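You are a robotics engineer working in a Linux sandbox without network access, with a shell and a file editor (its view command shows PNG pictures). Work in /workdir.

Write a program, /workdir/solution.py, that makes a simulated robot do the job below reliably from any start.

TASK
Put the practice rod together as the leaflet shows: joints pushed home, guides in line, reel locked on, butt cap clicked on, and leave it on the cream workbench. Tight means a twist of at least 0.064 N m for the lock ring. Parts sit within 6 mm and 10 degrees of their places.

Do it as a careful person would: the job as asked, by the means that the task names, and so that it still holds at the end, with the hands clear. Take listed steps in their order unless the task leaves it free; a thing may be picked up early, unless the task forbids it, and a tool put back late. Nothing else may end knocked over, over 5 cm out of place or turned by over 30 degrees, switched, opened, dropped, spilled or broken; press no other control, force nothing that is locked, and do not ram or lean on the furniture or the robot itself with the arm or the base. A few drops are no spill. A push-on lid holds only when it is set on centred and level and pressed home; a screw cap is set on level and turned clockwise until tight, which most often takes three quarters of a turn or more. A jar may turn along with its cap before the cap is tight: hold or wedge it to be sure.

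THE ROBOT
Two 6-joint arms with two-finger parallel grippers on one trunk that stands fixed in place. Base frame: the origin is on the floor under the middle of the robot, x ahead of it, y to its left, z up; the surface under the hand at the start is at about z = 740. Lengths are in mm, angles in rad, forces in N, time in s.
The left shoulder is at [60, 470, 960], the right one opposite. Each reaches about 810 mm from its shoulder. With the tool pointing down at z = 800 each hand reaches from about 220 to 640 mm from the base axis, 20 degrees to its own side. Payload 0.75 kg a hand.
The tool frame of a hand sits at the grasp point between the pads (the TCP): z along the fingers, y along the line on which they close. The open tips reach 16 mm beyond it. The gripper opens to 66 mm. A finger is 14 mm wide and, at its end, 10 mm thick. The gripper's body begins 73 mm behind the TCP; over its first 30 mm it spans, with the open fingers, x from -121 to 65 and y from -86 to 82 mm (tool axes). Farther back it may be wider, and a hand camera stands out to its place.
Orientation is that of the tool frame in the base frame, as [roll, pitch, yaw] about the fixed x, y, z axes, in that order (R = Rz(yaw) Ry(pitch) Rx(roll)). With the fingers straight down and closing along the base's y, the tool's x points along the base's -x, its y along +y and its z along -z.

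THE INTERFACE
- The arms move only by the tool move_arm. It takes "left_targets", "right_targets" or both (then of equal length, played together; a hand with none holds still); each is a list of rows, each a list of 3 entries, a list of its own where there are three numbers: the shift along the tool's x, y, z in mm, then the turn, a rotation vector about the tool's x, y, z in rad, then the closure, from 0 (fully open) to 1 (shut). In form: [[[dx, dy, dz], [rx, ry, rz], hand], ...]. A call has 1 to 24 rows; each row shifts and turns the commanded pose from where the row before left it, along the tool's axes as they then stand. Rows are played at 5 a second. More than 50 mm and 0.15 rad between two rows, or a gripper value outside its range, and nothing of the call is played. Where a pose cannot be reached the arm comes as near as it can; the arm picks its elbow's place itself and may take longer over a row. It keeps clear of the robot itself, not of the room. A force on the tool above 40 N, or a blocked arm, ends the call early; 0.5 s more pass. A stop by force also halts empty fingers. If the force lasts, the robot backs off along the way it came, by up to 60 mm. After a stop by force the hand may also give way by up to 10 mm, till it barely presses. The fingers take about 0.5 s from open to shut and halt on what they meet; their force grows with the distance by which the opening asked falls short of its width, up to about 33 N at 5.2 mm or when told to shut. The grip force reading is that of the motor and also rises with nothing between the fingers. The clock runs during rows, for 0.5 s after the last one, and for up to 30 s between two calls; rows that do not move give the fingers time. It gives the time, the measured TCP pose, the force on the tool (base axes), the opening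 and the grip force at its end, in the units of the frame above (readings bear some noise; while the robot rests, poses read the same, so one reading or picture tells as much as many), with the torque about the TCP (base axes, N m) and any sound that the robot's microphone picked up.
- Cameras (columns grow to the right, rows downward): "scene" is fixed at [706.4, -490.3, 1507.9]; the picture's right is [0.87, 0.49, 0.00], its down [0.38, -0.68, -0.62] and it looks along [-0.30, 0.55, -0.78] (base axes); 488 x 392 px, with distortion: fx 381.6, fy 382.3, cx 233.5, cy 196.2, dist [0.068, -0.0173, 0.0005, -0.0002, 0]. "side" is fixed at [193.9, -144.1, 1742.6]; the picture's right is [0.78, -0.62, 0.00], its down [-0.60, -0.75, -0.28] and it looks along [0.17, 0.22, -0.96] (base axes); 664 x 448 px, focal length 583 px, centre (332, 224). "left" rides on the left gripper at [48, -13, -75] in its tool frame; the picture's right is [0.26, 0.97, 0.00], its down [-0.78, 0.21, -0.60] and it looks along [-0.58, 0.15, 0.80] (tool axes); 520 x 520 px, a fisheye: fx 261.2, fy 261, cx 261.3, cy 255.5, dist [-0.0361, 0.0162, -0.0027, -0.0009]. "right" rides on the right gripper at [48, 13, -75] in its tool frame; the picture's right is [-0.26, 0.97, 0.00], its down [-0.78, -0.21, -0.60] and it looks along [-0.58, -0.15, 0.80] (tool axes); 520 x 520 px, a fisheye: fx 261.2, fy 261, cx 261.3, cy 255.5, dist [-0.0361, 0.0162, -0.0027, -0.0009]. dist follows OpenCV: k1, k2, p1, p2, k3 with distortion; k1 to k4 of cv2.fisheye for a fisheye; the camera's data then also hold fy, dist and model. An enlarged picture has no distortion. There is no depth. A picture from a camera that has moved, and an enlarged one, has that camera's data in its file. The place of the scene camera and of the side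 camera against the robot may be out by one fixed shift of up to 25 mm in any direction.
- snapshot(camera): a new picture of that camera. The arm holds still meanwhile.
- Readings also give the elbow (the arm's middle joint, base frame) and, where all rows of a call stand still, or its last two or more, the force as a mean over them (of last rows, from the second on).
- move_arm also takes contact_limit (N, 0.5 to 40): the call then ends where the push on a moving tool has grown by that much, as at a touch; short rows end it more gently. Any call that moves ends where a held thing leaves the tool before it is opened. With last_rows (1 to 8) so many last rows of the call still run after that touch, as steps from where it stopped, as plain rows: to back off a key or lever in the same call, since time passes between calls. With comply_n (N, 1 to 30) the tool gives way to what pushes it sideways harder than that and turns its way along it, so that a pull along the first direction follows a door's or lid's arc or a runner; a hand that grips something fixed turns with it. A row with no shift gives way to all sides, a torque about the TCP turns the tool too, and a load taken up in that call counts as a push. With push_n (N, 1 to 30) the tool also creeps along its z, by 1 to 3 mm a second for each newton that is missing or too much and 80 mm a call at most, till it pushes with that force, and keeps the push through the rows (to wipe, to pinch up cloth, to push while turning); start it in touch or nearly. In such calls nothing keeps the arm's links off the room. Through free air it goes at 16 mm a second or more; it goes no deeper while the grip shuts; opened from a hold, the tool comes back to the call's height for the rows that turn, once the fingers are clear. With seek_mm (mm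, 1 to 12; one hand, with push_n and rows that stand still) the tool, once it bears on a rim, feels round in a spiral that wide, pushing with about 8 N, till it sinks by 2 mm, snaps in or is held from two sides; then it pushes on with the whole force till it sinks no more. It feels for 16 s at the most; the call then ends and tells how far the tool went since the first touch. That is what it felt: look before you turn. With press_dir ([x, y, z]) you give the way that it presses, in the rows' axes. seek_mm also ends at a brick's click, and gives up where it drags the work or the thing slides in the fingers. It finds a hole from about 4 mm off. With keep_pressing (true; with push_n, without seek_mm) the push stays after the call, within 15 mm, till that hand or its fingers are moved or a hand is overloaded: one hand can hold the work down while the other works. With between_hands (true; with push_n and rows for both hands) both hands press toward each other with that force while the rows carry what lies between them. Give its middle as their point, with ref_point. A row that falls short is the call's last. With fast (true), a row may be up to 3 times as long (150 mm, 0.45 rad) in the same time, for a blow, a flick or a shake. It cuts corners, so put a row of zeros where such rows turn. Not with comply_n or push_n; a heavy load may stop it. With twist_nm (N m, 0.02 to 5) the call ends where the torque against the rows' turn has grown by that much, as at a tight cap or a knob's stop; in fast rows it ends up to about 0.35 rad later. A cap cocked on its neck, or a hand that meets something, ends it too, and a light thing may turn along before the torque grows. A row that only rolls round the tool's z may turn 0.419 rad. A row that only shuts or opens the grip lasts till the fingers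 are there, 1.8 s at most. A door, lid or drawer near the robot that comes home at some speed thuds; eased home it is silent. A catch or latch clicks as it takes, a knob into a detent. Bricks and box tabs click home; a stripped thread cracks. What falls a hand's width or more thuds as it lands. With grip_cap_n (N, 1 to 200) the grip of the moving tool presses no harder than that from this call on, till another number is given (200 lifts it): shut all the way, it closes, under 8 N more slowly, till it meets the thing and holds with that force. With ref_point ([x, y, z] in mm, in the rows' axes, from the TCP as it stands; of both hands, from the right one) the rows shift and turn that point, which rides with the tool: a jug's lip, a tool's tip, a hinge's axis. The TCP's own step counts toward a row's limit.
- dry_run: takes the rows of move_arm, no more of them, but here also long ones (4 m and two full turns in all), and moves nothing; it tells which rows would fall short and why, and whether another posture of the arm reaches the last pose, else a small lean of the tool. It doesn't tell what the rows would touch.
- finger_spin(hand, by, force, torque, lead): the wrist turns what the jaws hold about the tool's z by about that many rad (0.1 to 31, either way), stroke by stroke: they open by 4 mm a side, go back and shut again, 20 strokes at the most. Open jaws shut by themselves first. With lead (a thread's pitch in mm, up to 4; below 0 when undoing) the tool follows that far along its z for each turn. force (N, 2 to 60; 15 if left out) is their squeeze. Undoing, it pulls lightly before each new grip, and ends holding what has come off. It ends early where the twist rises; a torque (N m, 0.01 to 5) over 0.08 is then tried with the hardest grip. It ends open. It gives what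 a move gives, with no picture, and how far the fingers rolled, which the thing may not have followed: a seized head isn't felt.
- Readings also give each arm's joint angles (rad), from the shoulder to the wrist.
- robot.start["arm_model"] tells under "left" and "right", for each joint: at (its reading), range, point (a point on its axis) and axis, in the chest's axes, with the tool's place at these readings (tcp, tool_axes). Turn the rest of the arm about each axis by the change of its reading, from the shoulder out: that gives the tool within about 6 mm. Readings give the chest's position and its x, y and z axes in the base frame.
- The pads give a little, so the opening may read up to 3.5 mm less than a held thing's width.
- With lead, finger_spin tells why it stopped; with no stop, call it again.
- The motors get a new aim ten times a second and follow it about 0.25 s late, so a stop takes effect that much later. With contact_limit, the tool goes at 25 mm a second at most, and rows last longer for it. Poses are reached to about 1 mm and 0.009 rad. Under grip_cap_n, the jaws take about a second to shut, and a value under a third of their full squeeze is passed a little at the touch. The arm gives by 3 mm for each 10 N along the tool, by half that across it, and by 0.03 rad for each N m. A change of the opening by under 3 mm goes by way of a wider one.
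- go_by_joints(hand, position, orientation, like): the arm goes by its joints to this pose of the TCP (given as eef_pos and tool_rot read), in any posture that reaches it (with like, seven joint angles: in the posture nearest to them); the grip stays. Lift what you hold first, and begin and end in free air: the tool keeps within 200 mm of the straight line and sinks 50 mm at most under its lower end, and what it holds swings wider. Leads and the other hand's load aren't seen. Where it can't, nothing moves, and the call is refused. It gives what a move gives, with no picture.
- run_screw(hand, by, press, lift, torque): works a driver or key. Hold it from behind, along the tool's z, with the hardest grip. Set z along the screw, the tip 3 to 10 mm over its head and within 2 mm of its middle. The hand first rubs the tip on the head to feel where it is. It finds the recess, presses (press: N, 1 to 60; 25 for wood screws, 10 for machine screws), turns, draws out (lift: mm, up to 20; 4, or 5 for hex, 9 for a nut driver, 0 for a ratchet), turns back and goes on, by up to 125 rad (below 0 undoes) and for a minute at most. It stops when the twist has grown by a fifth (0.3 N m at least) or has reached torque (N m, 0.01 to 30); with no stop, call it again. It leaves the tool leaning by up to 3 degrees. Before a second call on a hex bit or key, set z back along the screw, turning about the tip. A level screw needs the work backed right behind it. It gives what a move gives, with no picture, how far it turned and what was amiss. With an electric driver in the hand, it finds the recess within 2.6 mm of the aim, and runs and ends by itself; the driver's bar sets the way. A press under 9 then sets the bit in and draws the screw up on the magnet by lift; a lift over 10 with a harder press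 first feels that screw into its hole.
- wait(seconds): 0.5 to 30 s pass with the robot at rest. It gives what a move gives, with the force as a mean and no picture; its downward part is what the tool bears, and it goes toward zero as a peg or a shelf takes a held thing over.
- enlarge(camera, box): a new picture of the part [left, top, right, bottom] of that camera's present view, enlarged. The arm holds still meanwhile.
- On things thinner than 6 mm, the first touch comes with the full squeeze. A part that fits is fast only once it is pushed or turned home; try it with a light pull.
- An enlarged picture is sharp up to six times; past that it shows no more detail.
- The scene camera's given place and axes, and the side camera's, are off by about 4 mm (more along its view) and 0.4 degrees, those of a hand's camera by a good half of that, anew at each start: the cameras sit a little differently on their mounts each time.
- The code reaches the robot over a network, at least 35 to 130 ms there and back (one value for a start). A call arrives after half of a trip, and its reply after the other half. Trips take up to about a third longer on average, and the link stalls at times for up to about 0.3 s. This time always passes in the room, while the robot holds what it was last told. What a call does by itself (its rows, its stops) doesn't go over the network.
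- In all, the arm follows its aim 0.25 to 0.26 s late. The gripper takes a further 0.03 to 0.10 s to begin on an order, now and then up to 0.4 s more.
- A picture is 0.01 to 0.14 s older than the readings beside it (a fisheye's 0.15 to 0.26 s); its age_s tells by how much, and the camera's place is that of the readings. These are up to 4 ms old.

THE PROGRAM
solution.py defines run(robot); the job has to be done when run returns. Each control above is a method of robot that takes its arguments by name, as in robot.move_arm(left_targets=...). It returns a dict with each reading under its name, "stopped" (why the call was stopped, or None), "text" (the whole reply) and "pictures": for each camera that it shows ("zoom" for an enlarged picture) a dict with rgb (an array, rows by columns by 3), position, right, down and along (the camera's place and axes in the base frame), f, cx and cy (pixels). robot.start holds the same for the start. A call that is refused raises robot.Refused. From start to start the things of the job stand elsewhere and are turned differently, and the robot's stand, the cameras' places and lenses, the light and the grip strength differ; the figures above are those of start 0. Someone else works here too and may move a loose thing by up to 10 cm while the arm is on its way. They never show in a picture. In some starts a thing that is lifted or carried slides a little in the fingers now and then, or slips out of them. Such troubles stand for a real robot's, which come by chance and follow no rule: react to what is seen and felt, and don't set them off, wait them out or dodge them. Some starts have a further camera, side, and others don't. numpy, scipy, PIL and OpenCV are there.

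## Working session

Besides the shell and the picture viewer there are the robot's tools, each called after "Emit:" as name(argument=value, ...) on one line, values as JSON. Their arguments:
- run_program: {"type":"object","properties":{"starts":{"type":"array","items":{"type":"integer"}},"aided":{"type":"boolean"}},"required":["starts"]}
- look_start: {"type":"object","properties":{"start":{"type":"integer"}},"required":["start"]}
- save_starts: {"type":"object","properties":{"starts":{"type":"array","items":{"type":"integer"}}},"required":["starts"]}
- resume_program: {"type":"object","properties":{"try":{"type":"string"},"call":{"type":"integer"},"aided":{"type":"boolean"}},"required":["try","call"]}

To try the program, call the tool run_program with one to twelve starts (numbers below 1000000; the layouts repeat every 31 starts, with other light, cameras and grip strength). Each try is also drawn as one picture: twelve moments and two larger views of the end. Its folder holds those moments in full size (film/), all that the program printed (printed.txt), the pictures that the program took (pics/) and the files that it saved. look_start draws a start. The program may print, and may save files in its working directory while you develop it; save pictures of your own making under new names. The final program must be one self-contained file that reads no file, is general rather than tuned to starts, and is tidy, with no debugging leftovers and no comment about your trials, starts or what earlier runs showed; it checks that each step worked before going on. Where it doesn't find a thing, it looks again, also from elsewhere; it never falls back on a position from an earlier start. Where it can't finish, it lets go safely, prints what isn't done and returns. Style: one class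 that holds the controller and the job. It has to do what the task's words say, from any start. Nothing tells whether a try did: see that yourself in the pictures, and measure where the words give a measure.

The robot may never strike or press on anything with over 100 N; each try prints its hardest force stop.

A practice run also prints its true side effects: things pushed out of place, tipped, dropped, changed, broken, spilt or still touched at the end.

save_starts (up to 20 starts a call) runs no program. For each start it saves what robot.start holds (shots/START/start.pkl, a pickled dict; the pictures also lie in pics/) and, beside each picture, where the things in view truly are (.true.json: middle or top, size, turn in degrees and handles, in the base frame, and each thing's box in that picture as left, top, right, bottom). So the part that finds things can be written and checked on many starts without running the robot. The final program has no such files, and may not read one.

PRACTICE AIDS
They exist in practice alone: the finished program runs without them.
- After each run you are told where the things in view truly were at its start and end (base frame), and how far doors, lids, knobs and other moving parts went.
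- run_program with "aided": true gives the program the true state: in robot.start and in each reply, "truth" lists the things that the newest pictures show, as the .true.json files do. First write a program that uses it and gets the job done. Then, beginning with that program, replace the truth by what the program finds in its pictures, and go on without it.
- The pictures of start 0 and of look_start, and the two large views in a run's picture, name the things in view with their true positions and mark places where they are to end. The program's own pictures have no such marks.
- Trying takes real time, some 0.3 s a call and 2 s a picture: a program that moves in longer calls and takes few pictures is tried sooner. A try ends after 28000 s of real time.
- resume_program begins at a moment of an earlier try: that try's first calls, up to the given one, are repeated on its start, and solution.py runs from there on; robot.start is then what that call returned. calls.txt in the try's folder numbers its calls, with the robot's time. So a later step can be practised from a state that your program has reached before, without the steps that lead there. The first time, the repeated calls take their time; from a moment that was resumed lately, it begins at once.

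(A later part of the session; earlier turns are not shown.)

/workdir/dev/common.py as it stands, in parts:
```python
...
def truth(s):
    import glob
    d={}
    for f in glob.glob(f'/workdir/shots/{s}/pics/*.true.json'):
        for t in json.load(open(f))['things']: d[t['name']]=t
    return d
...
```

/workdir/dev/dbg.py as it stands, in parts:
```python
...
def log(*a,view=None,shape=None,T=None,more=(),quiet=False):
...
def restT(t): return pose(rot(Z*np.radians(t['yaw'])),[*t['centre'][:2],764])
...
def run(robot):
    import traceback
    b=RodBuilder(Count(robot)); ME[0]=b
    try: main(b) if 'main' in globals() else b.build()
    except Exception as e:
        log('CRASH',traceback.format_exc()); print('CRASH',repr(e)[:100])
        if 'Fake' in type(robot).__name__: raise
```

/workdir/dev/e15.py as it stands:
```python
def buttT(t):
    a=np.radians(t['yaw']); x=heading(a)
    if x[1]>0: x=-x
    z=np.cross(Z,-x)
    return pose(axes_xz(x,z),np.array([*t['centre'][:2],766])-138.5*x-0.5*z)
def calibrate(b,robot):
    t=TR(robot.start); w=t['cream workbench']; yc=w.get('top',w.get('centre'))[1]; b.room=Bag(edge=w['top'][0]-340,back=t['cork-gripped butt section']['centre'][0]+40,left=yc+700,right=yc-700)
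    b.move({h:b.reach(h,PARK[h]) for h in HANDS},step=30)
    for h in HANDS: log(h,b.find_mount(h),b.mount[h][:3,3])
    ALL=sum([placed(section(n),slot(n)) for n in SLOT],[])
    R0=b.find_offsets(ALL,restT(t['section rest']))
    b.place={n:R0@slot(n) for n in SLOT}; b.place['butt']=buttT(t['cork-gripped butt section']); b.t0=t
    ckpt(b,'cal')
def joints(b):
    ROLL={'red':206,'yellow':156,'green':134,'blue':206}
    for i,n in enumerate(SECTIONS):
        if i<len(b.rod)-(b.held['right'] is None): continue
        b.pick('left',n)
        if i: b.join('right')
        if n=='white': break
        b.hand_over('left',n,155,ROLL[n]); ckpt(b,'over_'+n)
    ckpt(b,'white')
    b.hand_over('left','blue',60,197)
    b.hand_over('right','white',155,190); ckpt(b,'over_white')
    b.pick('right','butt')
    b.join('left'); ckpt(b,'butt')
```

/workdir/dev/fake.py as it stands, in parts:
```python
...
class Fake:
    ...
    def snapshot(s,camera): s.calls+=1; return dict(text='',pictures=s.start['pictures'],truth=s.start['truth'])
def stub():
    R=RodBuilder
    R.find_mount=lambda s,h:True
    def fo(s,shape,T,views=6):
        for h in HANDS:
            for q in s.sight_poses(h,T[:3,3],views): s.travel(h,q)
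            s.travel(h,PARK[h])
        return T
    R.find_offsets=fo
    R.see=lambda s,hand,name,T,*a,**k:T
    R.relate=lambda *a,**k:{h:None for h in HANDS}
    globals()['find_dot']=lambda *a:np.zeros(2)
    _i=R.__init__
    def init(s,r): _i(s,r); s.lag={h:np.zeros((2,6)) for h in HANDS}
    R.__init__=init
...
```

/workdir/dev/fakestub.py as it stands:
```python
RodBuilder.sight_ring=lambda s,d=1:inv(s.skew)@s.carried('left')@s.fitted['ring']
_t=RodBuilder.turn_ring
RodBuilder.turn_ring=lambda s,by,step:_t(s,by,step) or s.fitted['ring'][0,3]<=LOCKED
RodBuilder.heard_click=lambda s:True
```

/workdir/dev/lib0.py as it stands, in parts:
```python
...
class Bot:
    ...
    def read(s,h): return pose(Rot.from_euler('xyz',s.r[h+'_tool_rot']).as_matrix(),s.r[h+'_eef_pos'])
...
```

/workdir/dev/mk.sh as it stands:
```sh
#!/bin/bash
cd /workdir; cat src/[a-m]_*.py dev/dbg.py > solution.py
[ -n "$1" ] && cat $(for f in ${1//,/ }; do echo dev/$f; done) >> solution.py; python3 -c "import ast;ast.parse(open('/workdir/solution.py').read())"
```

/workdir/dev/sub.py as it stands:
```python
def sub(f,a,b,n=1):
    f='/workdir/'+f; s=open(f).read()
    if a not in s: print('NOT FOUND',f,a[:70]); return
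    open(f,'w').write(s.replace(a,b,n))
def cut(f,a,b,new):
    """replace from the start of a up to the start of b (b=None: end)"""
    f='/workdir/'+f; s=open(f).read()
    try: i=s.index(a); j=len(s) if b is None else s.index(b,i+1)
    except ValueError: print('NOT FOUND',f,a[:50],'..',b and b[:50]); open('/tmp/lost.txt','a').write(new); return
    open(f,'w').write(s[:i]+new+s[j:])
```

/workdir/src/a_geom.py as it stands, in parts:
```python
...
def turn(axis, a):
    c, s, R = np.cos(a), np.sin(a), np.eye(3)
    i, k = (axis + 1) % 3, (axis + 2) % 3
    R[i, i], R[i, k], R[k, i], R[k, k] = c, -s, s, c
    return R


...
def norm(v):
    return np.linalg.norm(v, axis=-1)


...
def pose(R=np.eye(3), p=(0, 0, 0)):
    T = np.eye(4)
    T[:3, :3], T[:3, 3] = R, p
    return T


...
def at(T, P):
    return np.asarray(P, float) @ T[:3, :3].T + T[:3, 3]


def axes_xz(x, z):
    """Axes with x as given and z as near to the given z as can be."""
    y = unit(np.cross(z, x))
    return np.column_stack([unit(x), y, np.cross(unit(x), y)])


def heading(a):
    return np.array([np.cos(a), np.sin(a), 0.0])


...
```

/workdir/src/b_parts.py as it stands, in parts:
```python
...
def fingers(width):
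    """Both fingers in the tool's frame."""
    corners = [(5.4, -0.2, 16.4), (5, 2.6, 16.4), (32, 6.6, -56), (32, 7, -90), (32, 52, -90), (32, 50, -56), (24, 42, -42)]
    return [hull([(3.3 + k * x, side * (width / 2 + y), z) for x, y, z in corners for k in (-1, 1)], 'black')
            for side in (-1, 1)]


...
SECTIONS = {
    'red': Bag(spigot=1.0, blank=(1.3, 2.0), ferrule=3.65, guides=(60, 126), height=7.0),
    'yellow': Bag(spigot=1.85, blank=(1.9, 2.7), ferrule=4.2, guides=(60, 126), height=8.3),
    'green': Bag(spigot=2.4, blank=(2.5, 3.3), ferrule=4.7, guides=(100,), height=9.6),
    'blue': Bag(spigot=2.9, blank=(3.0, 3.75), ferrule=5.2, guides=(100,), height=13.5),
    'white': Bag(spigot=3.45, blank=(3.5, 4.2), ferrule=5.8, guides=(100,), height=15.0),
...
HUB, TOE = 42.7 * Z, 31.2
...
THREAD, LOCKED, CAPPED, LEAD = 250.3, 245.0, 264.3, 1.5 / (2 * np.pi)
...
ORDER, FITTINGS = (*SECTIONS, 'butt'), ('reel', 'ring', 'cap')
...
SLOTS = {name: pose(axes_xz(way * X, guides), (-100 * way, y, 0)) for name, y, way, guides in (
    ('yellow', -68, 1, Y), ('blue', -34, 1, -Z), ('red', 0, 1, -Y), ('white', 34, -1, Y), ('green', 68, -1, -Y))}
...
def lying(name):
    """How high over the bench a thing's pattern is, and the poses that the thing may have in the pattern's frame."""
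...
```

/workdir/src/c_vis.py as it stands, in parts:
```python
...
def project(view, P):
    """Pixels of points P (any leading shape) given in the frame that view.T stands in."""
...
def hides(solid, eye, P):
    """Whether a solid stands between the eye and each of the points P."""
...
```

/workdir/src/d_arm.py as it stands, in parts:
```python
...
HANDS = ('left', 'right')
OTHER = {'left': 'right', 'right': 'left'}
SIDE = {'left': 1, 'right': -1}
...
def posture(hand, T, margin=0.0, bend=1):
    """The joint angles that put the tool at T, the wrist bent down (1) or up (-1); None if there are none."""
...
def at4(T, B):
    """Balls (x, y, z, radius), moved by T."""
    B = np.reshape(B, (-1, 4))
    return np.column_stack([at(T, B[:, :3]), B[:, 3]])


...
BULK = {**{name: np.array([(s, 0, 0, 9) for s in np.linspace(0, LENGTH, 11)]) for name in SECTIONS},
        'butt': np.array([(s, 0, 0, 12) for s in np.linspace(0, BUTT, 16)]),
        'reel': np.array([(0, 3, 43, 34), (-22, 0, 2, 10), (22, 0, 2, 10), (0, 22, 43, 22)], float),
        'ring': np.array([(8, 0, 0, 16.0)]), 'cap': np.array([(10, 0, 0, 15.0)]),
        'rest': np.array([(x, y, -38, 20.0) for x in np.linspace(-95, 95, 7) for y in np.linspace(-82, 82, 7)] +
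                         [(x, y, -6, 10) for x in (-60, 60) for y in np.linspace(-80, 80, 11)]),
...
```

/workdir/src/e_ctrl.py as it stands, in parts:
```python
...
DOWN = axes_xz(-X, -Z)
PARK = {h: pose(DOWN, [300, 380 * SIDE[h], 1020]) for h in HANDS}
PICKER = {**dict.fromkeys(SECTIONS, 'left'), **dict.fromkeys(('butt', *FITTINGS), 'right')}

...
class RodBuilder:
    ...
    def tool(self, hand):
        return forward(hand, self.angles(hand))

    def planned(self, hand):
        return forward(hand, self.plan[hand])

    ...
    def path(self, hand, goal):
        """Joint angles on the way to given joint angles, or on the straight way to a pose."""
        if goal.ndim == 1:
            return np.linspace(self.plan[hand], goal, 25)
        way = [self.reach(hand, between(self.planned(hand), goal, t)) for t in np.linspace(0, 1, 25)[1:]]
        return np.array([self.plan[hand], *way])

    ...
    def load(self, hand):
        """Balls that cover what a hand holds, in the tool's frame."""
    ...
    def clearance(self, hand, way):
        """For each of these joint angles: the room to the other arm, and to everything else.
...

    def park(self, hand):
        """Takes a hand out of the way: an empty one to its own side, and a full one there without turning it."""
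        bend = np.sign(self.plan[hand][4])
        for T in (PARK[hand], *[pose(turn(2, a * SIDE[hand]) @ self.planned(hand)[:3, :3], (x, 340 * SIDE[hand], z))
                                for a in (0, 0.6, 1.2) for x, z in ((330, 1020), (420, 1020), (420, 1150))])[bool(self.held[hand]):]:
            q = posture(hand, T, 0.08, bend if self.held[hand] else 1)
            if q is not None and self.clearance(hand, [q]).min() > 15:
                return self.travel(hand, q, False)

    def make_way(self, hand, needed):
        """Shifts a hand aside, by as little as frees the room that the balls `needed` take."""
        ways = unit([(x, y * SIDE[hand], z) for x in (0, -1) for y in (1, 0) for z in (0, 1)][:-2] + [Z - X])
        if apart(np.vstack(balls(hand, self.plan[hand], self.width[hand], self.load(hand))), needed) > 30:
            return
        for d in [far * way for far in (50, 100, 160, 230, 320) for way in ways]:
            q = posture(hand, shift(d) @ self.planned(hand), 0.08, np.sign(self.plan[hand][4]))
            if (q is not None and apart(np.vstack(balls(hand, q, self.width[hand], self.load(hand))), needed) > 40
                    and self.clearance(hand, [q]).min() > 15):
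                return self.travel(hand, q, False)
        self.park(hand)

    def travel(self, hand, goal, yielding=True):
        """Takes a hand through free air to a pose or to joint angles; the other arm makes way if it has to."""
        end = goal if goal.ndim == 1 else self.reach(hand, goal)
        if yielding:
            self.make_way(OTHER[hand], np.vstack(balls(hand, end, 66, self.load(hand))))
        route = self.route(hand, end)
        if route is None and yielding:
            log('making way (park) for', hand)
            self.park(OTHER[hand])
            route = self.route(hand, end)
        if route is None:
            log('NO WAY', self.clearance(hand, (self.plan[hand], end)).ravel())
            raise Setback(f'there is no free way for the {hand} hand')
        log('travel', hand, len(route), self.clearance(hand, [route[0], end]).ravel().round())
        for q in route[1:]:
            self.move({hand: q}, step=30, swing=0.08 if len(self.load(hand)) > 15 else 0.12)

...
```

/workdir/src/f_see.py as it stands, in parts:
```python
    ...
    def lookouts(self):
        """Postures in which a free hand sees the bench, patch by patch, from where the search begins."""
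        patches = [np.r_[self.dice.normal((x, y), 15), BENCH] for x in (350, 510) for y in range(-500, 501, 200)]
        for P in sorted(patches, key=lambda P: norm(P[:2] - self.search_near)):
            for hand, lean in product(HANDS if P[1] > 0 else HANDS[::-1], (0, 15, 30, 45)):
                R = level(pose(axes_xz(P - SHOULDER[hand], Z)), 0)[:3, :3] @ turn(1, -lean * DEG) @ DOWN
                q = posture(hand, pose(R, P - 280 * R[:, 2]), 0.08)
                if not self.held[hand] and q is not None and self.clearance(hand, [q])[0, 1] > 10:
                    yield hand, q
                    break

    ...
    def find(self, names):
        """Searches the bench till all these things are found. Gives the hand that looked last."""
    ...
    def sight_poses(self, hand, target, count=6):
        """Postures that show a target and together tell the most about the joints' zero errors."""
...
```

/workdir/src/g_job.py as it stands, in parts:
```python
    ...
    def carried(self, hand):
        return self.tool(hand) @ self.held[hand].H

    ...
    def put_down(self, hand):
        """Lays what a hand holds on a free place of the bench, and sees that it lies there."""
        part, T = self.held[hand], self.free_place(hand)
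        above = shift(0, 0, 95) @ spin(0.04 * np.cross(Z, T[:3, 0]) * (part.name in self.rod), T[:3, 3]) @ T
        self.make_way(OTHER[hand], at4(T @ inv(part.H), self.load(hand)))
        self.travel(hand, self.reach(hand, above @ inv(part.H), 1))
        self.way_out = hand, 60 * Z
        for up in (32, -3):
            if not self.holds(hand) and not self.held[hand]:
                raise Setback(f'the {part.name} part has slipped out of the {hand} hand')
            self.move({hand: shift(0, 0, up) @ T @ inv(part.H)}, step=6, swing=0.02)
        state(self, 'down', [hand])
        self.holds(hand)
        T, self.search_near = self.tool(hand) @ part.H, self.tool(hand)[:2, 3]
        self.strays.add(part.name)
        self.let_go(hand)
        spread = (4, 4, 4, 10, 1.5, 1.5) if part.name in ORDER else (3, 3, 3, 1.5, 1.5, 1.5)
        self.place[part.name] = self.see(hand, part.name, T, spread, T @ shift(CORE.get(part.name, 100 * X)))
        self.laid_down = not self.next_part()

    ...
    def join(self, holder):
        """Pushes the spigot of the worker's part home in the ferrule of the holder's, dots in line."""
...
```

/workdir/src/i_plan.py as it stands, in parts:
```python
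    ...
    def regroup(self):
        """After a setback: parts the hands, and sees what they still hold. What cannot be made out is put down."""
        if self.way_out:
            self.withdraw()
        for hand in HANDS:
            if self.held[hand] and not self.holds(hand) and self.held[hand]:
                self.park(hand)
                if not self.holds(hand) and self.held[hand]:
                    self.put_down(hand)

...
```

```bash
cd /workdir/dev; rm fakestub.py; python3 - <<'E'
s=open('fake.py').read()
s=s[:s.index('def stub():')]+'''def buttT(t):
    a=np.radians(t['yaw']); x=heading(a)
    if x[1]>0: x=-x
    z=np.cross(Z,-x)
    return pose(axes_xz(x,z),np.array([*t['centre'][:2],766])-138.5*x-0.5*z)
def reelT(t):
    r=t['small fly reel']; pv=[v for k,v in t.items() if 'spool' in k][0]['pivot']; d=np.subtract(r['centre'][:2],pv[:2]); z=-heading(np.arctan2(d[1],d[0]))
    return pose(np.column_stack([np.cross(Z,z),Z,z]),np.array([*pv[:2],757])-HUB[2]*z)
def world(n):
    t=truth(n); W={'rest':restT(t['section rest']),'butt':buttT(t['cork-gripped butt section']),'reel':reelT(t)}
    for k,v in (('ring','lock ring'),('cap','butt cap')): W[k]=pose(axes_xz(Z,X),[*t[v]['centre'][:2],740])
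    for k in SLOTS: W[k]=W['rest']@SLOTS[k]
    return W,t['cream workbench']['top'][0]-340
G=Bag(); TROUBLE=float(os.environ.get('TROUBLE',0))
def stub():
    R=RodBuilder
    def cal(s):
        for h in HANDS: s.park(h)
        s.find(['rest']); T=s.place['rest']
        for h in HANDS:
            for q in s.sight_poses(h,T[:3,3]): s.travel(h,q)
            s.park(h)
        s.place = {'rest': T, **{name: T @ slot for name, slot in SLOTS.items()}}
        s.room.edge, s.search_near, s.calibrated = G.edge, np.array([470, -120]), True
    R.calibrate=cal
    def spot(s,hand,view,name):
        T=G.W[name]; P=at(T,[BULK[name][:,:3].mean(0)]) if name not in ORDER else at(T,BULK[name][[1,5,-2],:3])
        if norm(project(view,P)-view.c).max()<225 and norm(P-view.T[:3,3]).max()<560 and not any(hides(f,s.mount[hand][:3,3],at(inv(s.tool(hand)),P)).any() for f in fingers(55)): return T
    R.spot=spot
    def see(s,hand,name,T,*a,**k):
        if name not in s.place and not any(p and p.name in s.rod and name in s.rod for p in s.held.values()): G.W[name]=T
        return T
    R.see=see
    def holds(s,h):
        if G.r.random()<TROUBLE:
            p=s.held[h]; name=s.rod[-1] if p.name in s.rod else p.name; c=np.clip(s.tool(h)[:2,3]+G.r.normal(0,50,2),(G.edge+70,-400),(560,400))
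            yaw=G.r.uniform(-3,3) if len(s.load(h))<25 else G.r.choice([-1.57,1.57])+G.r.normal(0,.2)
            L=lying(name); G.W[name]=pose(turn(2,yaw),(*c,740+(L[0] if name in FITTINGS else 12 if name=='butt' else 5)))@L[1][G.r.integers(2)*(name in ORDER)]
            log('DROP',name,c,yaw); s.held[h]=None; s.search_near=s.tool(h)[:2,3]; return False
        return True
    R.holds=holds
    R.relate=lambda *a,**k:{h:None for h in HANDS}
    globals()['find_dot']=lambda *a:np.zeros(2)
    _l=log
    globals()['log']=lambda *a,view=None,**k:_l(*a)
    _i=R.__init__; _n=R.note
    def init(s,r): _i(s,r); s.lag={h:np.zeros((2,6)) for h in HANDS}
    def note(s,r): _n(s,r); s.clicks+=1
    R.__init__=init; R.note=note
    R.sight_ring=lambda s,d=1:inv(s.skew)@s.carried('left')@s.fitted['ring']
    _t=R.turn_ring
    R.turn_ring=lambda s,by,step:_t(s,by,step) or s.fitted['ring'][0,3]<=LOCKED
stub()
import io,contextlib,re
for n in map(int,sys.argv[1:]):
    if os.path.exists('log.txt'): os.remove('log.txt')
    f=Fake(n%31); t=time.time(); G.W,G.edge=world(n%31); G.r=np.random.default_rng(n); o=io.StringIO()
    with contextlib.redirect_stdout(o): run(f)
    L=open('log.txt').read().split('\\n'); os.system(f'cp log.txt /tmp/fake{n}.txt')
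    print(n,o.getvalue().strip()[:150].replace('The rod is put together and lies on the bench.','ok'),'sim %.0f cpu %.0f'%(f.t,time.time()-t),'st',' '.join('%.0f'%float(l.split()[2]) for l in L if ' stage ' in l),
      'look',sum(' lookout ' in l for l in L),'picks',*['%s%s:%s'%(l.split()[2][0],l.split()[3],l.split('cost ')[1].split('.')[0]) for l in L if ' PICK ' in l and (l.split()[3] not in SECTIONS or float(l.split('cost ')[1].split()[0])>30)],
      'free',*[re.search(r'\\((-?\\d+)',l).group(1) for l in L if 'free place' in l],*['\\n   '+l[:150] for l in L if 'SETBACK' in l or 'DROP' in l],flush=True)
'''
open('fake.py','w').write(s)
E
(timeout 560 python3 fake.py 0 1 2 3 6 9 12 > /tmp/f1.txt 2>&1 & timeout 560 python3 fake.py 13 14 16 17 20 24 29 > /tmp/f2.txt 2>&1; wait); cat /tmp/f1.txt /tmp/f2.txt | cut -c1-260
```

```text
0 ok sim 712 cpu 31 st 1 2 1 2 0 2 1 3 4 4 4 1 1 7 1 4 look 4 picks lring:-20 rbutt:0 rreel:0 rring:0 rcap:0 free -107 -53
1 ok sim 713 cpu 32 st 2 2 1 2 0 3 1 4 5 5 5 2 1 6 1 5 look 4 picks lcap:-18 rbutt:0 rreel:0 rring:0 rcap:0 free -110 -35
2 ok sim 728 cpu 26 st 2 4 1 2 1 2 1 4 3 4 5 2 2 6 2 5 look 14 picks rbutt:0 rreel:0 rring:21 rcap:0 free -55 
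    122.2  SETBACK 1 not found on the bench: butt find < step < attempt
3 ok sim 698 cpu 27 st 2 2 1 2 1 2 1 4 3 4 5 1 2 6 1 5 look 2 picks rbutt:0 rreel:5 rring:0 rcap:0 free -111
6 ok sim 704 cpu 26 st 2 2 0 2 1 2 1 6 2 4 5 2 2 6 1 5 look 3 picks lreel:-20 rbutt:20 rreel:0 rring:0 rcap:0 free -53 -112
9 ok sim 722 cpu 55 st 2 3 1 2 1 3 1 6 2 4 5 2 1 7 3 5 look 2 picks lring:-20 rbutt:0 rreel:0 rring:0 rcap:10 free -107 -106 -93 -101 
    696.8  SETBACK 1 there is no free way for the right hand travel < put_down < step < attempt 
    698.0  SETBACK 2 there is no free way for the right hand travel < put_down < step < attempt
12 ok sim 782 cpu 30 st 1 2 1 2 1 3 1 3 3 5 5 1 2 6 2 5 look 2 picks lring:-20 rbutt:185 rbutt:0 rreel:21 rring:0 rcap:31 free -107 -75 -65
13 ok sim 712 cpu 32 st 2 3 1 2 1 4 1 4 2 5 5 2 2 6 2 5 look 2 picks rbutt:145 rbutt:0 rreel:15 rring:0 rcap:0 free -94 -110
14 ok sim 745 cpu 28 st 2 2 1 2 0 4 1 4 2 4 6 2 2 7 1 5 look 7 picks lreel:-20 rbutt:10 rreel:0 rring:22 rcap:0 free -53 -111
16 ok sim 737 cpu 30 st 1 2 1 3 1 3 1 4 2 4 5 1 2 6 2 6 look 2 picks lcap:-12 rbutt:0 rreel:0 rring:26 rcap:0 free -110 -115
17 ok sim 760 cpu 30 st 2 3 1 2 1 3 1 5 2 4 6 3 2 7 2 5 look 7 picks lreel:-20 lring:-20 rbutt:70 rreel:0 rring:0 rcap:0 free -130 -107 -59
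20 ok sim 749 cpu 30 st 2 2 1 3 1 2 1 5 3 4 5 2 2 6 2 5 look 3 picks lreel:-20 rbutt:150 rbutt:0 rreel:0 rring:31 rcap:0 free -53 -75 -98
24 ok sim 727 cpu 54 st 2 2 1 2 0 2 1 4 3 4 5 2 1 6 1 4 look 3 picks lreel:-20 rbutt:0 rreel:0 rring:0 rcap:0 free -53 -102 -100 -108 
    702.4  SETBACK 1 there is no free way for the right hand travel < put_down < step < attempt 
    703.6  SETBACK 2 there is no free way for the right hand travel < put_down < step < attempt
29 ok sim 721 cpu 27 st 2 3 1 2 1 2 1 3 2 5 6 2 3 6 2 5 look 2 picks lring:-20 rbutt:20 rreel:21 rring:0 rcap:0 free -107 -114
```

```bash
cd /workdir/dev; tail -16 /tmp/fake9.txt | cut -c1-150;  tail -16 /tmp/fake24.txt | grep -E 'NO WAY|free place' | cut -c1-150; grep -h 'free place' /tmp/fake{0,1,2,6,12,17,20}.txt | cut -c1-120
```

```text
 689.8  making way (park) for right
 689.8  travel left 2 [ 33.  97. 230.  82.]
 696.8  NO WAY [229.73  57.7  126.75  23.55]
 696.8  SETBACK 1 there is no free way for the right hand travel < put_down < step < attempt
 696.8  free place (-93, array([ 280., -272.,  756.]), array([ 0.06, -1.  ])) 120
 696.8  making way (park) for right
 696.8  travel left 2 [230.  82. 230.  82.]
 698.0  NO WAY [229.73  57.7  127.76  15.83]
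 698.0  SETBACK 2 there is no free way for the right hand travel < put_down < step < attempt
 698.0  free place (-101, array([ 297., -270.,  756.]), array([ 0.09, -1.  ])) 120
 698.0  making way (park) for right
 698.0  travel left 2 [230.  82. 230.  82.]
 699.2  travel right 4 [230.  58. 124.  22.]
 713.2  down right p [ 304.61 -353.26  758.7 ] lag [-0.  0.  0.  0. -0. -0.] F [0, 0, 0] w 4 32  
 717.0  travel left 2 [611.  82. 611.  82.]
 718.2  travel right 2 [611.  37. 584.  45.]
 702.4  NO WAY [308.05  55.45 129.01  22.94]
 702.4  free place (-100, array([ 341., -268.,  756.]), array([ 0.14, -0.99])) 120
 703.6  NO WAY [308.05  55.45 126.45  26.04]
 703.6  free place (-108, array([ 327., -267.,  756.]), array([ 0.12, -0.99])) 120
  99.8  free place (-107, array([247.,  76., 740.]), array([0., 0.])) 120
 682.6  free place (-53, array([ 263., -270.,  756.]), array([ 0.07, -1.  ])) 120
 100.2  free place (-110, array([291., -28., 740.]), array([0., 0.])) 120
 685.4  free place (-35, array([ 484., -285.,  756.]), array([-0.07, -1.  ])) 120
 697.2  free place (-55, array([ 373., -275.,  756.]), array([ 0.08, -1.  ])) 120
  92.6  free place (-53, array([460., -76., 757.]), array([-0.66, -0.75])) 120
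 676.2  free place (-112, array([ 396., -268.,  756.]), array([ 0.14, -0.99])) 120
 100.2  free place (-107, array([351.,  -4., 740.]), array([0., 0.])) 120
 425.8  free place (-75, array([ 574., -147.,  753.]), array([-0.7 , -0.71])) 120
 753.2  free place (-65, array([ 373., -282.,  756.]), array([ 0.07, -1.  ])) 120
  98.0  free place (-130, array([308.,  49., 757.]), array([ 0.79, -0.61])) 120
 124.2  free place (-107, array([ 331., -111.,  740.]), array([0., 0.])) 120
 729.8  free place (-59, array([ 299., -277.,  756.]), array([ 0.11, -0.99])) 120
  89.8  free place (-53, array([467., -68., 757.]), array([-0.56, -0.83])) 120
 422.4  free place (-75, array([ 362., -300.,  753.]), array([0.69, 0.72])) 120
 722.2  free place (-98, array([ 437., -271.,  756.]), array([ 0.06, -1.  ])) 120
```

```bash
cd /workdir/dev; cat > /tmp/ed.py <<'E'
from sub import *
F='src/e_ctrl.py'
sub(F,"PICKER = {","STOW = {h: pose(turn(2, 1.3 * SIDE[h]) @ DOWN, [130, 700 * SIDE[h], 1080]) for h in HANDS}\nPICKER = {")
cut(F,"    def park(self","    def make_way",'''    def park(self, hand, spots=PARK):
        """Takes a hand out of the way: an empty one to its spot, and a full one to its own side, upright as it is."""
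        bend, poses = 1, [spots[hand]]
        if self.held[hand]:
            bend, poses = np.sign(self.plan[hand][4]), []
        poses += [pose(turn(2, a * SIDE[hand]) @ self.planned(hand)[:3, :3], (x, 340 * SIDE[hand], z))
                  for a in (0, 0.6, 1.2) for x, z in ((330, 1020), (420, 1020), (420, 1150))]
        for T in poses:
            q = posture(hand, T, 0.08, bend)
            if q is not None and self.clearance(hand, [q]).min() > 15:
                return self.travel(hand, q, False)

''')
sub(F,"""            self.park(OTHER[hand])
            route""","""            self.park(OTHER[hand], STOW)
            route""")
sub('src/g_job.py',"        self.make_way(OTHER[hand], at4(T @ inv(part.H), self.load(hand)))\n","""        self.make_way(OTHER[hand], at4(T @ inv(part.H), self.load(hand)))
        if len(self.rod) > 3 and part.name in self.rod:
            self.park(OTHER[hand], STOW)
""")
sub('src/i_plan.py',"""        for hand in HANDS:
            self.park(hand)

    def attempt""","""        for hand in HANDS:
            self.park(hand, STOW)

    def attempt""")
E
PYTHONPATH=. python3 /tmp/ed.py; ./mk.sh; (timeout 560 python3 fake.py 9 24 5 7 10 11 15 18 19  > /tmp/f1.txt 2>&1 & timeout 560 python3 fake.py 21 22 23 25 26 27 28 30 > /tmp/f2.txt 2>&1; wait); cat /tmp/f1.txt /tmp/f2.txt | cut -c1-260; tail -8 /tmp/fake9.txt | cut -c1-100
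```

```text
9 ok sim 727 cpu 34 st 2 3 1 2 1 3 1 6 2 4 5 2 1 7 3 5 look 2 picks lring:-20 rbutt:0 rreel:0 rring:0 rcap:10 free -107 -106
24 ok sim 739 cpu 32 st 2 2 1 2 0 2 1 4 3 4 5 2 1 6 1 4 look 3 picks lreel:-20 rbutt:0 rreel:0 rring:0 rcap:0 free -53 -102
5 ok sim 711 cpu 26 st 2 2 0 2 1 2 1 3 2 4 5 2 1 5 2 5 look 2 picks rbutt:25 rreel:26 rring:0 rcap:0 free -94
7 ok sim 716 cpu 32 st 2 2 1 2 1 2 1 3 2 4 4 2 2 6 2 5 look 4 picks rbutt:0 rreel:10 rring:0 rcap:0 free -107
10 ok sim 707 cpu 29 st 2 2 1 2 0 2 1 3 3 4 4 2 2 6 1 5 look 6 picks rbutt:0 rreel:0 rring:27 rcap:0 free -103
11 ok sim 711 cpu 25 st 2 2 0 2 1 3 1 4 6 5 5 2 2 6 1 5 look 3 picks rbutt:5 rreel:5 rring:0 rcap:0 free -101
15 ok sim 712 cpu 28 st 2 3 1 2 0 2 1 4 2 4 6 2 2 5 1 5 look 3 picks lreel:-20 rbutt:10 rreel:0 rring:0 rcap:0 free -53 -107
18 ok sim 729 cpu 27 st 2 3 1 2 1 3 1 4 4 5 6 3 3 5 1 4 look 5 picks lring:-20 rbutt:0 rreel:10 rring:0 rcap:0 free -107 -106
19 ok sim 714 cpu 28 st 2 2 1 2 0 2 1 4 2 4 5 2 2 6 1 5 look 2 picks rbutt:135 rbutt:0 rreel:31 rring:0 rcap:0 free -121 -111
21 ok sim 785 cpu 27 st 2 4 1 2 1 3 1 4 2 5 5 2 2 6 3 5 look 29 picks rbutt:5 rreel:15 rring:11 rcap:0 free -111 
    115.4  SETBACK 1 not found on the bench: butt find < step < attempt 
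    147.2  SETBACK 2 not found on the bench: butt find < step < attempt
22 ok sim 700 cpu 28 st 2 3 0 2 1 3 1 4 2 4 5 2 1 6 2 5 look 6 picks rbutt:0 rreel:0 rring:0 rcap:0 free -103
23 ok sim 711 cpu 29 st 2 3 0 2 1 3 1 3 3 5 5 2 2 6 1 5 look 3 picks rbutt:10 rreel:0 rring:0 rcap:0 free -93
25 ok sim 700 cpu 27 st 2 2 1 2 0 3 1 3 2 4 6 2 2 6 2 5 look 6 picks rbutt:0 rreel:5 rring:0 rcap:0 free -59
26 ok sim 740 cpu 32 st 2 3 1 3 1 4 1 4 2 4 5 2 2 6 1 5 look 3 picks lreel:-20 rbutt:10 rreel:0 rring:6 rcap:0 free -53 -102
27 ok sim 726 cpu 28 st 2 2 1 2 1 2 1 3 2 5 5 2 1 6 1 5 look 6 picks lring:-20 rbutt:20 rreel:0 rring:0 rcap:0 free -107 -99
28 ok sim 686 cpu 23 st 2 2 0 2 0 2 1 3 2 5 4 2 1 6 2 5 look 5 picks rbutt:0 rreel:20 rring:0 rcap:10 free -99
30 ok sim 706 cpu 31 st 2 3 1 2 0 3 1 4 4 5 5 2 2 6 1 5 look 3 picks rbutt:5 rreel:26 rring:0 rcap:0 free -105
 689.8  free place (-106, array([ 314., -269.,  756.]), array([ 0.11, -0.99])) 120
 689.8  travel left 2 [ 33.  97. 409.  43.]
 702.0  making way (park) for right
 702.0  travel left 2 [409.  43. 409.  43.]
 703.2  travel right 3 [409.  58. 127.  24.]
 715.8  down right p [ 323.04 -351.99  758.7 ] lag [-0.  0.  0.  0. -0. -0.] F [0, 0, 0] w 4 32  
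 719.6  travel left 2 [746.  43. 746.  43.]
 720.8  travel right 3 [743.  37. 717.  43.]
```

```bash
cd /workdir/dev; python3 - <<'E'
from sub import *
sub('src/f_see.py',"for x in (350, 510) for y","for x in (330, 470, 610) for y")
sub('src/f_see.py',"np.array([470, -120])","np.array([500, -130])")
E
./mk.sh; (timeout 560 python3 fake.py 2 21 14  > /tmp/f1.txt 2>&1 & timeout 560 python3 fake.py 17 10 27 > /tmp/f2.txt 2>&1; wait); cat /tmp/f1.txt /tmp/f2.txt | sed 's/st .* look/look/' | cut -c1-160
```

```text
2 ok sim 686 cpu 24 look 2 picks rbutt:0 rreel:0 rring:21 rcap:0 free -51
21 ok sim 722 cpu 27 look 7 picks rbutt:5 rreel:15 rring:11 rcap:0 free -105
14 ok sim 742 cpu 29 look 3 picks lreel:-20 rbutt:10 rreel:0 rring:22 rcap:0 free -53 -112
17 ok sim 757 cpu 43 look 6 picks lreel:-20 lring:-20 rbutt:70 rreel:0 rring:0 rcap:0 free -130 -107 -64 -62 
    728.2  SETBACK 1 there is no free way for the right hand travel < put_down < step < attempt
10 ok sim 725 cpu 28 look 8 picks rbutt:0 rreel:0 rring:27 rcap:0 free -107
27 ok sim 718 cpu 27 look 3 picks lring:-20 rbutt:20 rreel:0 rring:0 rcap:0 free -107 -99
```

Emit:
run_program(starts=[31,37,43,34,35,53])

```text
start 31: the program ran to its end; ended at 929 s after 631 calls; force stops 0; side effects: none; picture: runs/040_start31/film.png
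truly, at the start (base frame, mm): cream workbench top [525.0, -20.0, 740.0], turned -90.0 degrees; red-banded rod section middle [388.0, 137.0, 764.0], turned -57.0 degrees; yellow-banded rod section middle [335.0, 105.0, 764.0], turned 118.0 degrees; green-banded rod section middle [447.0, 168.0, 765.0], turned -61.0 degrees; blue-banded rod section middle [362.0, 120.0, 758.0], turned 30.0 degrees; white-banded rod section middle [427.0, 157.0, 766.0], turned 121.0 degrees; cork-gripped butt section middle [570.0, -181.0, 766.0], turned -88.0 degrees; small fly reel middle [468.0, -103.0, 758.0], turned 153.0 degrees; lock ring middle [570.0, 69.0, 748.0], turned 116.0 degrees; butt cap middle [418.0, -268.0, 750.0], turned 110.0 degrees; section rest middle [391.0, 137.0, 754.0], turned -60.0 degrees; blue small fly reel spool middle [461.0, -106.0, 775.0], turned to 0.0 degrees (shut 0.0, open 360.0); blue small fly reel drag knob middle [461.0, -104.0, 743.0], turned to 0.0 degrees (shut 0.0, open 300.0); grip rest middle [569.0, -171.0, 752.0], turned -88.0 degrees
truly, at the end (base frame, mm): cream workbench top [525.0, -20.0, 740.0], turned -90.0 degrees; red-banded rod section middle [568.0, 499.0, 744.0], turned 178.0 degrees; yellow-banded rod section middle [553.0, 321.0, 746.0], turned 178.0 degrees; green-banded rod section middle [539.0, 146.0, 747.0], turned 179.0 degrees; blue-banded rod section middle [522.0, -30.0, 749.0], turned 180.0 degrees; white-banded rod section middle [508.0, -205.0, 751.0], turned -180.0 degrees; cork-gripped butt section middle [498.0, -419.0, 753.0], turned -179.0 degrees; small fly reel middle [447.0, -495.0, 759.0], turned -174.0 degrees; lock ring middle [490.0, -533.0, 755.0], turned 176.0 degrees; butt cap middle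 [488.0, -557.0, 755.0], turned 177.0 degrees
truly, parts that move: blue small fly reel spool turns from 0 (shut) to 360 (open) degrees: 0 at the start, 0 to 0 on the way, 0 at the end; blue small fly reel drag knob turns from 0 (shut) to 300 (open) degrees: 0 at the start, 0 to 0 on the way, 0 at the end; blue small fly reel spool turns from 0 (shut) to 360 (open) degrees: -0 at the start, -0 to -0 on the way, -0 at the end; blue small fly reel drag knob turns from 0 (shut) to 300 (open) degrees: 0 at the start, 0 to 0 on the way, 0 at the end; blue small fly reel spool turns from 0 (shut) to 360 (open) degrees: -0 at the start, -0 to -0 on the way, -0 at the end; blue small fly reel drag knob turns from 0 (shut) to 300 (open) degrees: 0 at the start, 0 to 0 on the way, 0 at the end; blue small fly reel spool turns from 0 (shut) to 360 (open) degrees: -0 at the start, -0 to -0 on the way, -0 at the end; blue small fly reel drag knob turns from 0 (shut) to 300 (open) degrees: 0 at the start, 0 to 0 on the way, 0 at the end
The rod is put together and lies on the bench.

start 37: the program ran to its end; ended at 1309 s after 976 calls; force stops 0; side effects: none; picture: runs/040_start37/film.png
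truly, at the start (base frame, mm): cream workbench top [575.0, 30.0, 740.0], turned -90.0 degrees; red-banded rod section middle [515.0, 300.0, 764.0], turned -59.0 degrees; yellow-banded rod section middle [462.0, 269.0, 764.0], turned 117.0 degrees; green-banded rod section middle [575.0, 329.0, 765.0], turned -62.0 degrees; blue-banded rod section middle [489.0, 283.0, 758.0], turned 28.0 degrees; white-banded rod section middle [555.0, 319.0, 766.0], turned 119.0 degrees; cork-gripped butt section middle [631.0, -178.0, 766.0], turned -81.0 degrees; small fly reel middle [499.0, 80.0, 758.0], turned 118.0 degrees; lock ring middle [345.0, -57.0, 748.0], turned -178.0 degrees; butt cap middle [485.0, -271.0, 750.0], turned -134.0 degrees; section rest middle [519.0, 299.0, 754.0], turned -62.0 degrees; blue small fly reel spool middle [492.0, 82.0, 775.0], turned to 0.0 degrees (shut 0.0, open 360.0); blue small fly reel drag knob middle [493.0, 83.0, 743.0], turned to 0.0 degrees (shut 0.0, open 300.0); grip rest middle [629.0, -167.0, 752.0], turned -81.0 degrees
truly, at the end (base frame, mm): cream workbench top [575.0, 30.0, 740.0], turned -90.0 degrees; red-banded rod section middle [300.0, 514.0, 744.0], turned -169.0 degrees; yellow-banded rod section middle [328.0, 338.0, 746.0], turned -169.0 degrees; green-banded rod section middle [355.0, 165.0, 747.0], turned -168.0 degrees; blue-banded rod section middle [381.0, -10.0, 749.0], turned -167.0 degrees; white-banded rod section middle [408.0, -183.0, 751.0], turned -166.0 degrees; cork-gripped butt section middle [450.0, -394.0, 753.0], turned -165.0 degrees; small fly reel middle [418.0, -479.0, 759.0], turned -163.0 degrees; lock ring middle [468.0, -506.0, 754.0], turned 9.0 degrees; butt cap middle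 [472.0, -530.0, 755.0], turned 10.0 degrees
truly, parts that move: blue small fly reel spool turns from 0 (shut) to 360 (open) degrees: 0 at the start, 0 to 0 on the way, 0 at the end; blue small fly reel drag knob turns from 0 (shut) to 300 (open) degrees: 0 at the start, 0 to 0 on the way, 0 at the end; blue small fly reel spool turns from 0 (shut) to 360 (open) degrees: 0 at the start, 0 to 0 on the way, 0 at the end; blue small fly reel drag knob turns from 0 (shut) to 300 (open) degrees: 0 at the start, 0 to 0 on the way, 0 at the end; blue small fly reel spool turns from 0 (shut) to 360 (open) degrees: 0 at the start, 0 to 0 on the way, 0 at the end; blue small fly reel drag knob turns from 0 (shut) to 300 (open) degrees: 0 at the start, 0 to 0 on the way, 0 at the end; blue small fly reel spool turns from 0 (shut) to 360 (open) degrees: 0 at the start, 0 to 0 on the way, 0 at the end; blue small fly reel drag knob turns from 0 (shut) to 300 (open) degrees: 0 at the start, 0 to 0 on the way, 0 at the end
The rod is put together and lies on the bench.

start 43: the program ran to its end; ended at 1154 s after 734 calls; force stops 1, the hardest at 49 N; side effects: none; picture: runs/040_start43/film.png
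truly, at the start (base frame, mm): cream workbench top [625.0, 80.0, 740.0], turned -90.0 degrees; red-banded rod section middle [485.0, 232.0, 764.0], turned -99.0 degrees; yellow-banded rod section middle [424.0, 243.0, 764.0], turned 76.0 degrees; green-banded rod section middle [549.0, 215.0, 765.0], turned -103.0 degrees; blue-banded rod section middle [454.0, 236.0, 758.0], turned -12.0 degrees; white-banded rod section middle [528.0, 220.0, 766.0], turned 79.0 degrees; cork-gripped butt section middle [630.0, -56.0, 766.0], turned -92.0 degrees; small fly reel middle [460.0, 52.0, 758.0], turned 140.0 degrees; lock ring middle [578.0, 67.0, 748.0], turned 80.0 degrees; butt cap middle [565.0, -17.0, 750.0], turned -61.0 degrees; section rest middle [487.0, 229.0, 754.0], turned -102.0 degrees; blue small fly reel spool middle [453.0, 50.0, 775.0], turned to 0.0 degrees (shut 0.0, open 360.0)
truly, at the end (base frame, mm): cream workbench top [625.0, 80.0, 740.0], turned -90.0 degrees; red-banded rod section middle [306.0, 512.0, 744.0], turned -173.0 degrees; yellow-banded rod section middle [319.0, 335.0, 745.0], turned -173.0 degrees; green-banded rod section middle [332.0, 159.0, 747.0], turned -171.0 degrees; blue-banded rod section middle [342.0, -17.0, 749.0], turned -171.0 degrees; white-banded rod section middle [355.0, -192.0, 751.0], turned -170.0 degrees; cork-gripped butt section middle [378.0, -406.0, 753.0], turned -170.0 degrees; small fly reel middle [339.0, -488.0, 759.0], turned -166.0 degrees; lock ring middle [387.0, -519.0, 754.0], turned 5.0 degrees; butt cap middle [388.0, -543.0, 755.0], turned 5.0 degrees; blue small fly reel spool middle [333.0, -489.0, 776.0], turned to -6.8 degrees (shut 0.0, open 360.0); blue small fly reel drag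 knob middle [331.0, -488.0, 744.0], turned to 0.1 degrees (shut 0.0, open 300.0)
truly, parts that move: blue small fly reel spool turns from 0 (shut) to 360 (open) degrees: 0 at the start, 0 to 0 on the way, 0 at the end; blue small fly reel drag knob turns from 0 (shut) to 300 (open) degrees: 0 at the start, 0 to 0 on the way, 0 at the end; blue small fly reel spool turns from 0 (shut) to 360 (open) degrees: -7.3 at the start, -7.3 to -7.3 on the way, -7.3 at the end; blue small fly reel drag knob turns from 0 (shut) to 300 (open) degrees: -0 at the start, -0 to -0 on the way, -0 at the end; blue small fly reel drag knob turns from 0 (shut) to 300 (open) degrees: 0 at the start, 0 to 0 on the way, 0 at the end; blue small fly reel spool turns from 0 (shut) to 360 (open) degrees: -7.3 at the start, -7.3 to -7.3 on the way, -7.3 at the end; blue small fly reel drag knob turns from 0 (shut) to 300 (open) degrees: 0 at the start, 0 to 0 on the way, 0 at the end; blue small fly reel spool turns from 0 (shut) to 360 (open) degrees: -7.3 at the start, -7.3 to -7.3 on the way, -7.3 at the end
The rod is put together and lies on the bench.

start 34: the program ran to its end; ended at 891 s after 580 calls; force stops 0; side effects: none; picture: runs/040_start34/film.png
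truly, at the start (base frame, mm): cream workbench top [575.0, 30.0, 740.0], turned -90.0 degrees; red-banded rod section middle [509.0, 208.0, 764.0], turned -78.0 degrees; yellow-banded rod section middle [449.0, 196.0, 764.0], turned 97.0 degrees; green-banded rod section middle [575.0, 216.0, 765.0], turned -81.0 degrees; blue-banded rod section middle [479.0, 201.0, 758.0], turned 9.0 degrees; white-banded rod section middle [554.0, 213.0, 766.0], turned 100.0 degrees; cork-gripped butt section middle [576.0, -197.0, 766.0], turned -85.0 degrees; small fly reel middle [407.0, 23.0, 758.0], turned 171.0 degrees; lock ring middle [469.0, -116.0, 748.0], turned -176.0 degrees; butt cap middle [473.0, -227.0, 750.0], turned -73.0 degrees; blue small fly reel spool middle [402.0, 19.0, 775.0], turned to 0.0 degrees (shut 0.0, open 360.0); section rest middle [512.0, 206.0, 754.0], turned -81.0 degrees; grip rest middle [575.0, -187.0, 752.0], turned -86.0 degrees; leaflet middle [755.0, 12.0, 873.0], turned -83.0 degrees
truly, at the end (base frame, mm): cream workbench top [575.0, 30.0, 740.0], turned -90.0 degrees; red-banded rod section middle [285.0, 514.0, 744.0], turned -173.0 degrees; yellow-banded rod section middle [304.0, 337.0, 746.0], turned -173.0 degrees; green-banded rod section middle [322.0, 162.0, 748.0], turned -173.0 degrees; blue-banded rod section middle [339.0, -13.0, 750.0], turned -172.0 degrees; white-banded rod section middle [358.0, -188.0, 753.0], turned -172.0 degrees; cork-gripped butt section middle [389.0, -402.0, 753.0], turned -165.0 degrees; small fly reel middle [353.0, -486.0, 759.0], turned -161.0 degrees; lock ring middle [402.0, -515.0, 755.0], turned -174.0 degrees; butt cap middle [405.0, -539.0, 755.0], turned -180.0 degrees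; blue small fly reel spool middle [347.0, -488.0, 776.0], turned to 0.8 degrees (shut 0.0, open 360.0); blue small fly reel drag knob middle [345.0, -487.0, 744.0], turned to 0.0 degrees (shut 0.0, open 300.0)
truly, parts that move: blue small fly reel spool turns from 0 (shut) to 360 (open) degrees: 0 at the start, 0 to 0 on the way, 0 at the end; blue small fly reel drag knob turns from 0 (shut) to 300 (open) degrees: 0 at the start, 0 to 0 on the way, 0 at the end; blue small fly reel spool turns from 0 (shut) to 360 (open) degrees: -0 at the start, -0 to -0 on the way, -0 at the end; blue small fly reel drag knob turns from 0 (shut) to 300 (open) degrees: 0 at the start, 0 to 0 on the way, 0 at the end; blue small fly reel spool turns from 0 (shut) to 360 (open) degrees: 0 at the start, 0 to 0 on the way, 0 at the end; blue small fly reel drag knob turns from 0 (shut) to 300 (open) degrees: 0 at the start, 0 to 0 on the way, 0 at the end; blue small fly reel spool turns from 0 (shut) to 360 (open) degrees: 0 at the start, 0 to 0 on the way, 0 at the end; blue small fly reel drag knob turns from 0 (shut) to 300 (open) degrees: 0 at the start, 0 to 0 on the way, 0 at the end
The rod is put together and lies on the bench.

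start 35: the program ran to its end; ended at 616 s after 412 calls; force stops 0; side effects: none; picture: runs/040_start35/film.png
truly, at the start (base frame, mm): cream workbench top [525.0, 30.0, 740.0], turned -90.0 degrees; red-banded rod section middle [401.0, 309.0, 764.0], turned -95.0 degrees; yellow-banded rod section middle [340.0, 316.0, 764.0], turned 80.0 degrees; green-banded rod section middle [467.0, 298.0, 765.0], turned -98.0 degrees; blue-banded rod section middle [370.0, 312.0, 758.0], turned -8.0 degrees; white-banded rod section middle [445.0, 301.0, 766.0], turned 83.0 degrees; cork-gripped butt section middle [551.0, -153.0, 766.0], turned -94.0 degrees; small fly reel middle [382.0, -2.0, 758.0], turned -177.0 degrees; lock ring middle [411.0, -103.0, 748.0], turned -175.0 degrees; butt cap middle [335.0, -197.0, 750.0], turned 73.0 degrees; section rest middle [404.0, 307.0, 754.0], turned -98.0 degrees; blue small fly reel spool middle [378.0, -7.0, 775.0], turned to 0.0 degrees (shut 0.0, open 360.0); blue small fly reel drag knob middle [377.0, -6.0, 743.0], turned to 0.0 degrees (shut 0.0, open 300.0); grip rest middle [552.0, -143.0, 752.0], turned -94.0 degrees
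truly, at the end (base frame, mm): cream workbench top [525.0, 30.0, 740.0], turned -90.0 degrees; red-banded rod section middle [215.0, 464.0, 744.0], turned 178.0 degrees; yellow-banded rod section middle [205.0, 286.0, 744.0], turned 178.0 degrees; green-banded rod section middle [195.0, 110.0, 745.0], turned 178.0 degrees; blue-banded rod section middle [183.0, -65.0, 746.0], turned 178.0 degrees; white-banded rod section middle [285.0, 97.0, 750.0], turned 179.0 degrees; cork-gripped butt section middle [551.0, -153.0, 766.0], turned -94.0 degrees; small fly reel middle [382.0, -2.0, 758.0], turned -177.0 degrees; lock ring middle [411.0, -103.0, 748.0], turned -175.0 degrees; butt cap middle [335.0, -197.0, 750.0], turned 73.0 degrees
truly, parts that move: blue small fly reel spool turns from 0 (shut) to 360 (open) degrees: 0 at the start, 0 to 0 on the way, 0 at the end; blue small fly reel drag knob turns from 0 (shut) to 300 (open) degrees: 0 at the start, 0 to 0 on the way, 0 at the end
Not done: the butt part is not fitted; the reel part is not fitted; the ring part is not fitted; the cap part is not fitted; the lock ring is not tight; the rod is not laid on the bench. Last trouble: the white part is not where it was.

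start 53: the program ran to its end; ended at 867 s after 605 calls; force stops 0; side effects: none; picture: runs/040_start53/film.png
truly, at the start (base frame, mm): cream workbench top [525.0, -70.0, 740.0], turned -90.0 degrees; red-banded rod section middle [452.0, 100.0, 764.0], turned -87.0 degrees; yellow-banded rod section middle [391.0, 98.0, 764.0], turned 88.0 degrees; green-banded rod section middle [519.0, 98.0, 765.0], turned -91.0 degrees; blue-banded rod section middle [421.0, 98.0, 758.0], turned 0.0 degrees; white-banded rod section middle [497.0, 98.0, 766.0], turned 91.0 degrees; cork-gripped butt section middle [521.0, -255.0, 766.0], turned -86.0 degrees; small fly reel middle [364.0, -119.0, 758.0], turned 162.0 degrees; lock ring middle [299.0, -304.0, 748.0], turned 136.0 degrees; butt cap middle [345.0, -447.0, 750.0], turned -147.0 degrees; blue small fly reel spool middle [358.0, -122.0, 775.0], turned to 0.0 degrees (shut 0.0, open 360.0); section rest middle [455.0, 98.0, 754.0], turned -90.0 degrees; grip rest middle [520.0, -244.0, 752.0], turned -86.0 degrees; leaflet middle [703.0, -107.0, 873.0], turned -84.0 degrees
truly, at the end (base frame, mm): cream workbench top [525.0, -70.0, 740.0], turned -90.0 degrees; red-banded rod section middle [230.0, 508.0, 744.0], turned -169.0 degrees; yellow-banded rod section middle [256.0, 332.0, 745.0], turned -169.0 degrees; green-banded rod section middle [282.0, 158.0, 747.0], turned -168.0 degrees; blue-banded rod section middle [306.0, -16.0, 749.0], turned -167.0 degrees; white-banded rod section middle [331.0, -190.0, 751.0], turned -167.0 degrees; cork-gripped butt section middle [371.0, -401.0, 753.0], turned -166.0 degrees; small fly reel middle [338.0, -486.0, 759.0], turned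 -162.0 degrees; lock ring middle [388.0, -514.0, 754.0], turned -160.0 degrees; butt cap middle [392.0, -538.0, 755.0], turned 1.0 degrees; blue small fly reel spool middle [333.0, -488.0, 776.0], turned to 0.6 degrees (shut 0.0, open 360.0); wing nut middle [320.0, 925.0, 757.0], turned 0.0 degrees; blue small fly reel drag knob middle [331.0, -487.0, 744.0], turned to 0.0 degrees (shut 0.0, open 300.0)
truly, parts that move: blue small fly reel spool turns from 0 (shut) to 360 (open) degrees: 0 at the start, 0 to 0 on the way, -0 at the end; blue small fly reel drag knob turns from 0 (shut) to 300 (open) degrees: 0 at the start, 0 to 0 on the way, -0 at the end; blue small fly reel spool turns from 0 (shut) to 360 (open) degrees: -0 at the start, -0 to -0 on the way, -0 at the end; blue small fly reel drag knob turns from 0 (shut) to 300 (open) degrees: 0 at the start, 0 to 0 on the way, 0 at the end; blue small fly reel spool turns from 0 (shut) to 360 (open) degrees: 0 at the start, 0 to 0 on the way, 0 at the end; blue small fly reel drag knob turns from 0 (shut) to 300 (open) degrees: 0 at the start, 0 to 0 on the way, 0 at the end; blue small fly reel spool turns from 0 (shut) to 360 (open) degrees: 0 at the start, 0 to 0 on the way, 0 at the end; blue small fly reel drag knob turns from 0 (shut) to 300 (open) degrees: 0 at the start, 0 to 0 on the way, 0 at the end
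The rod is put together and lies on the bench.
```

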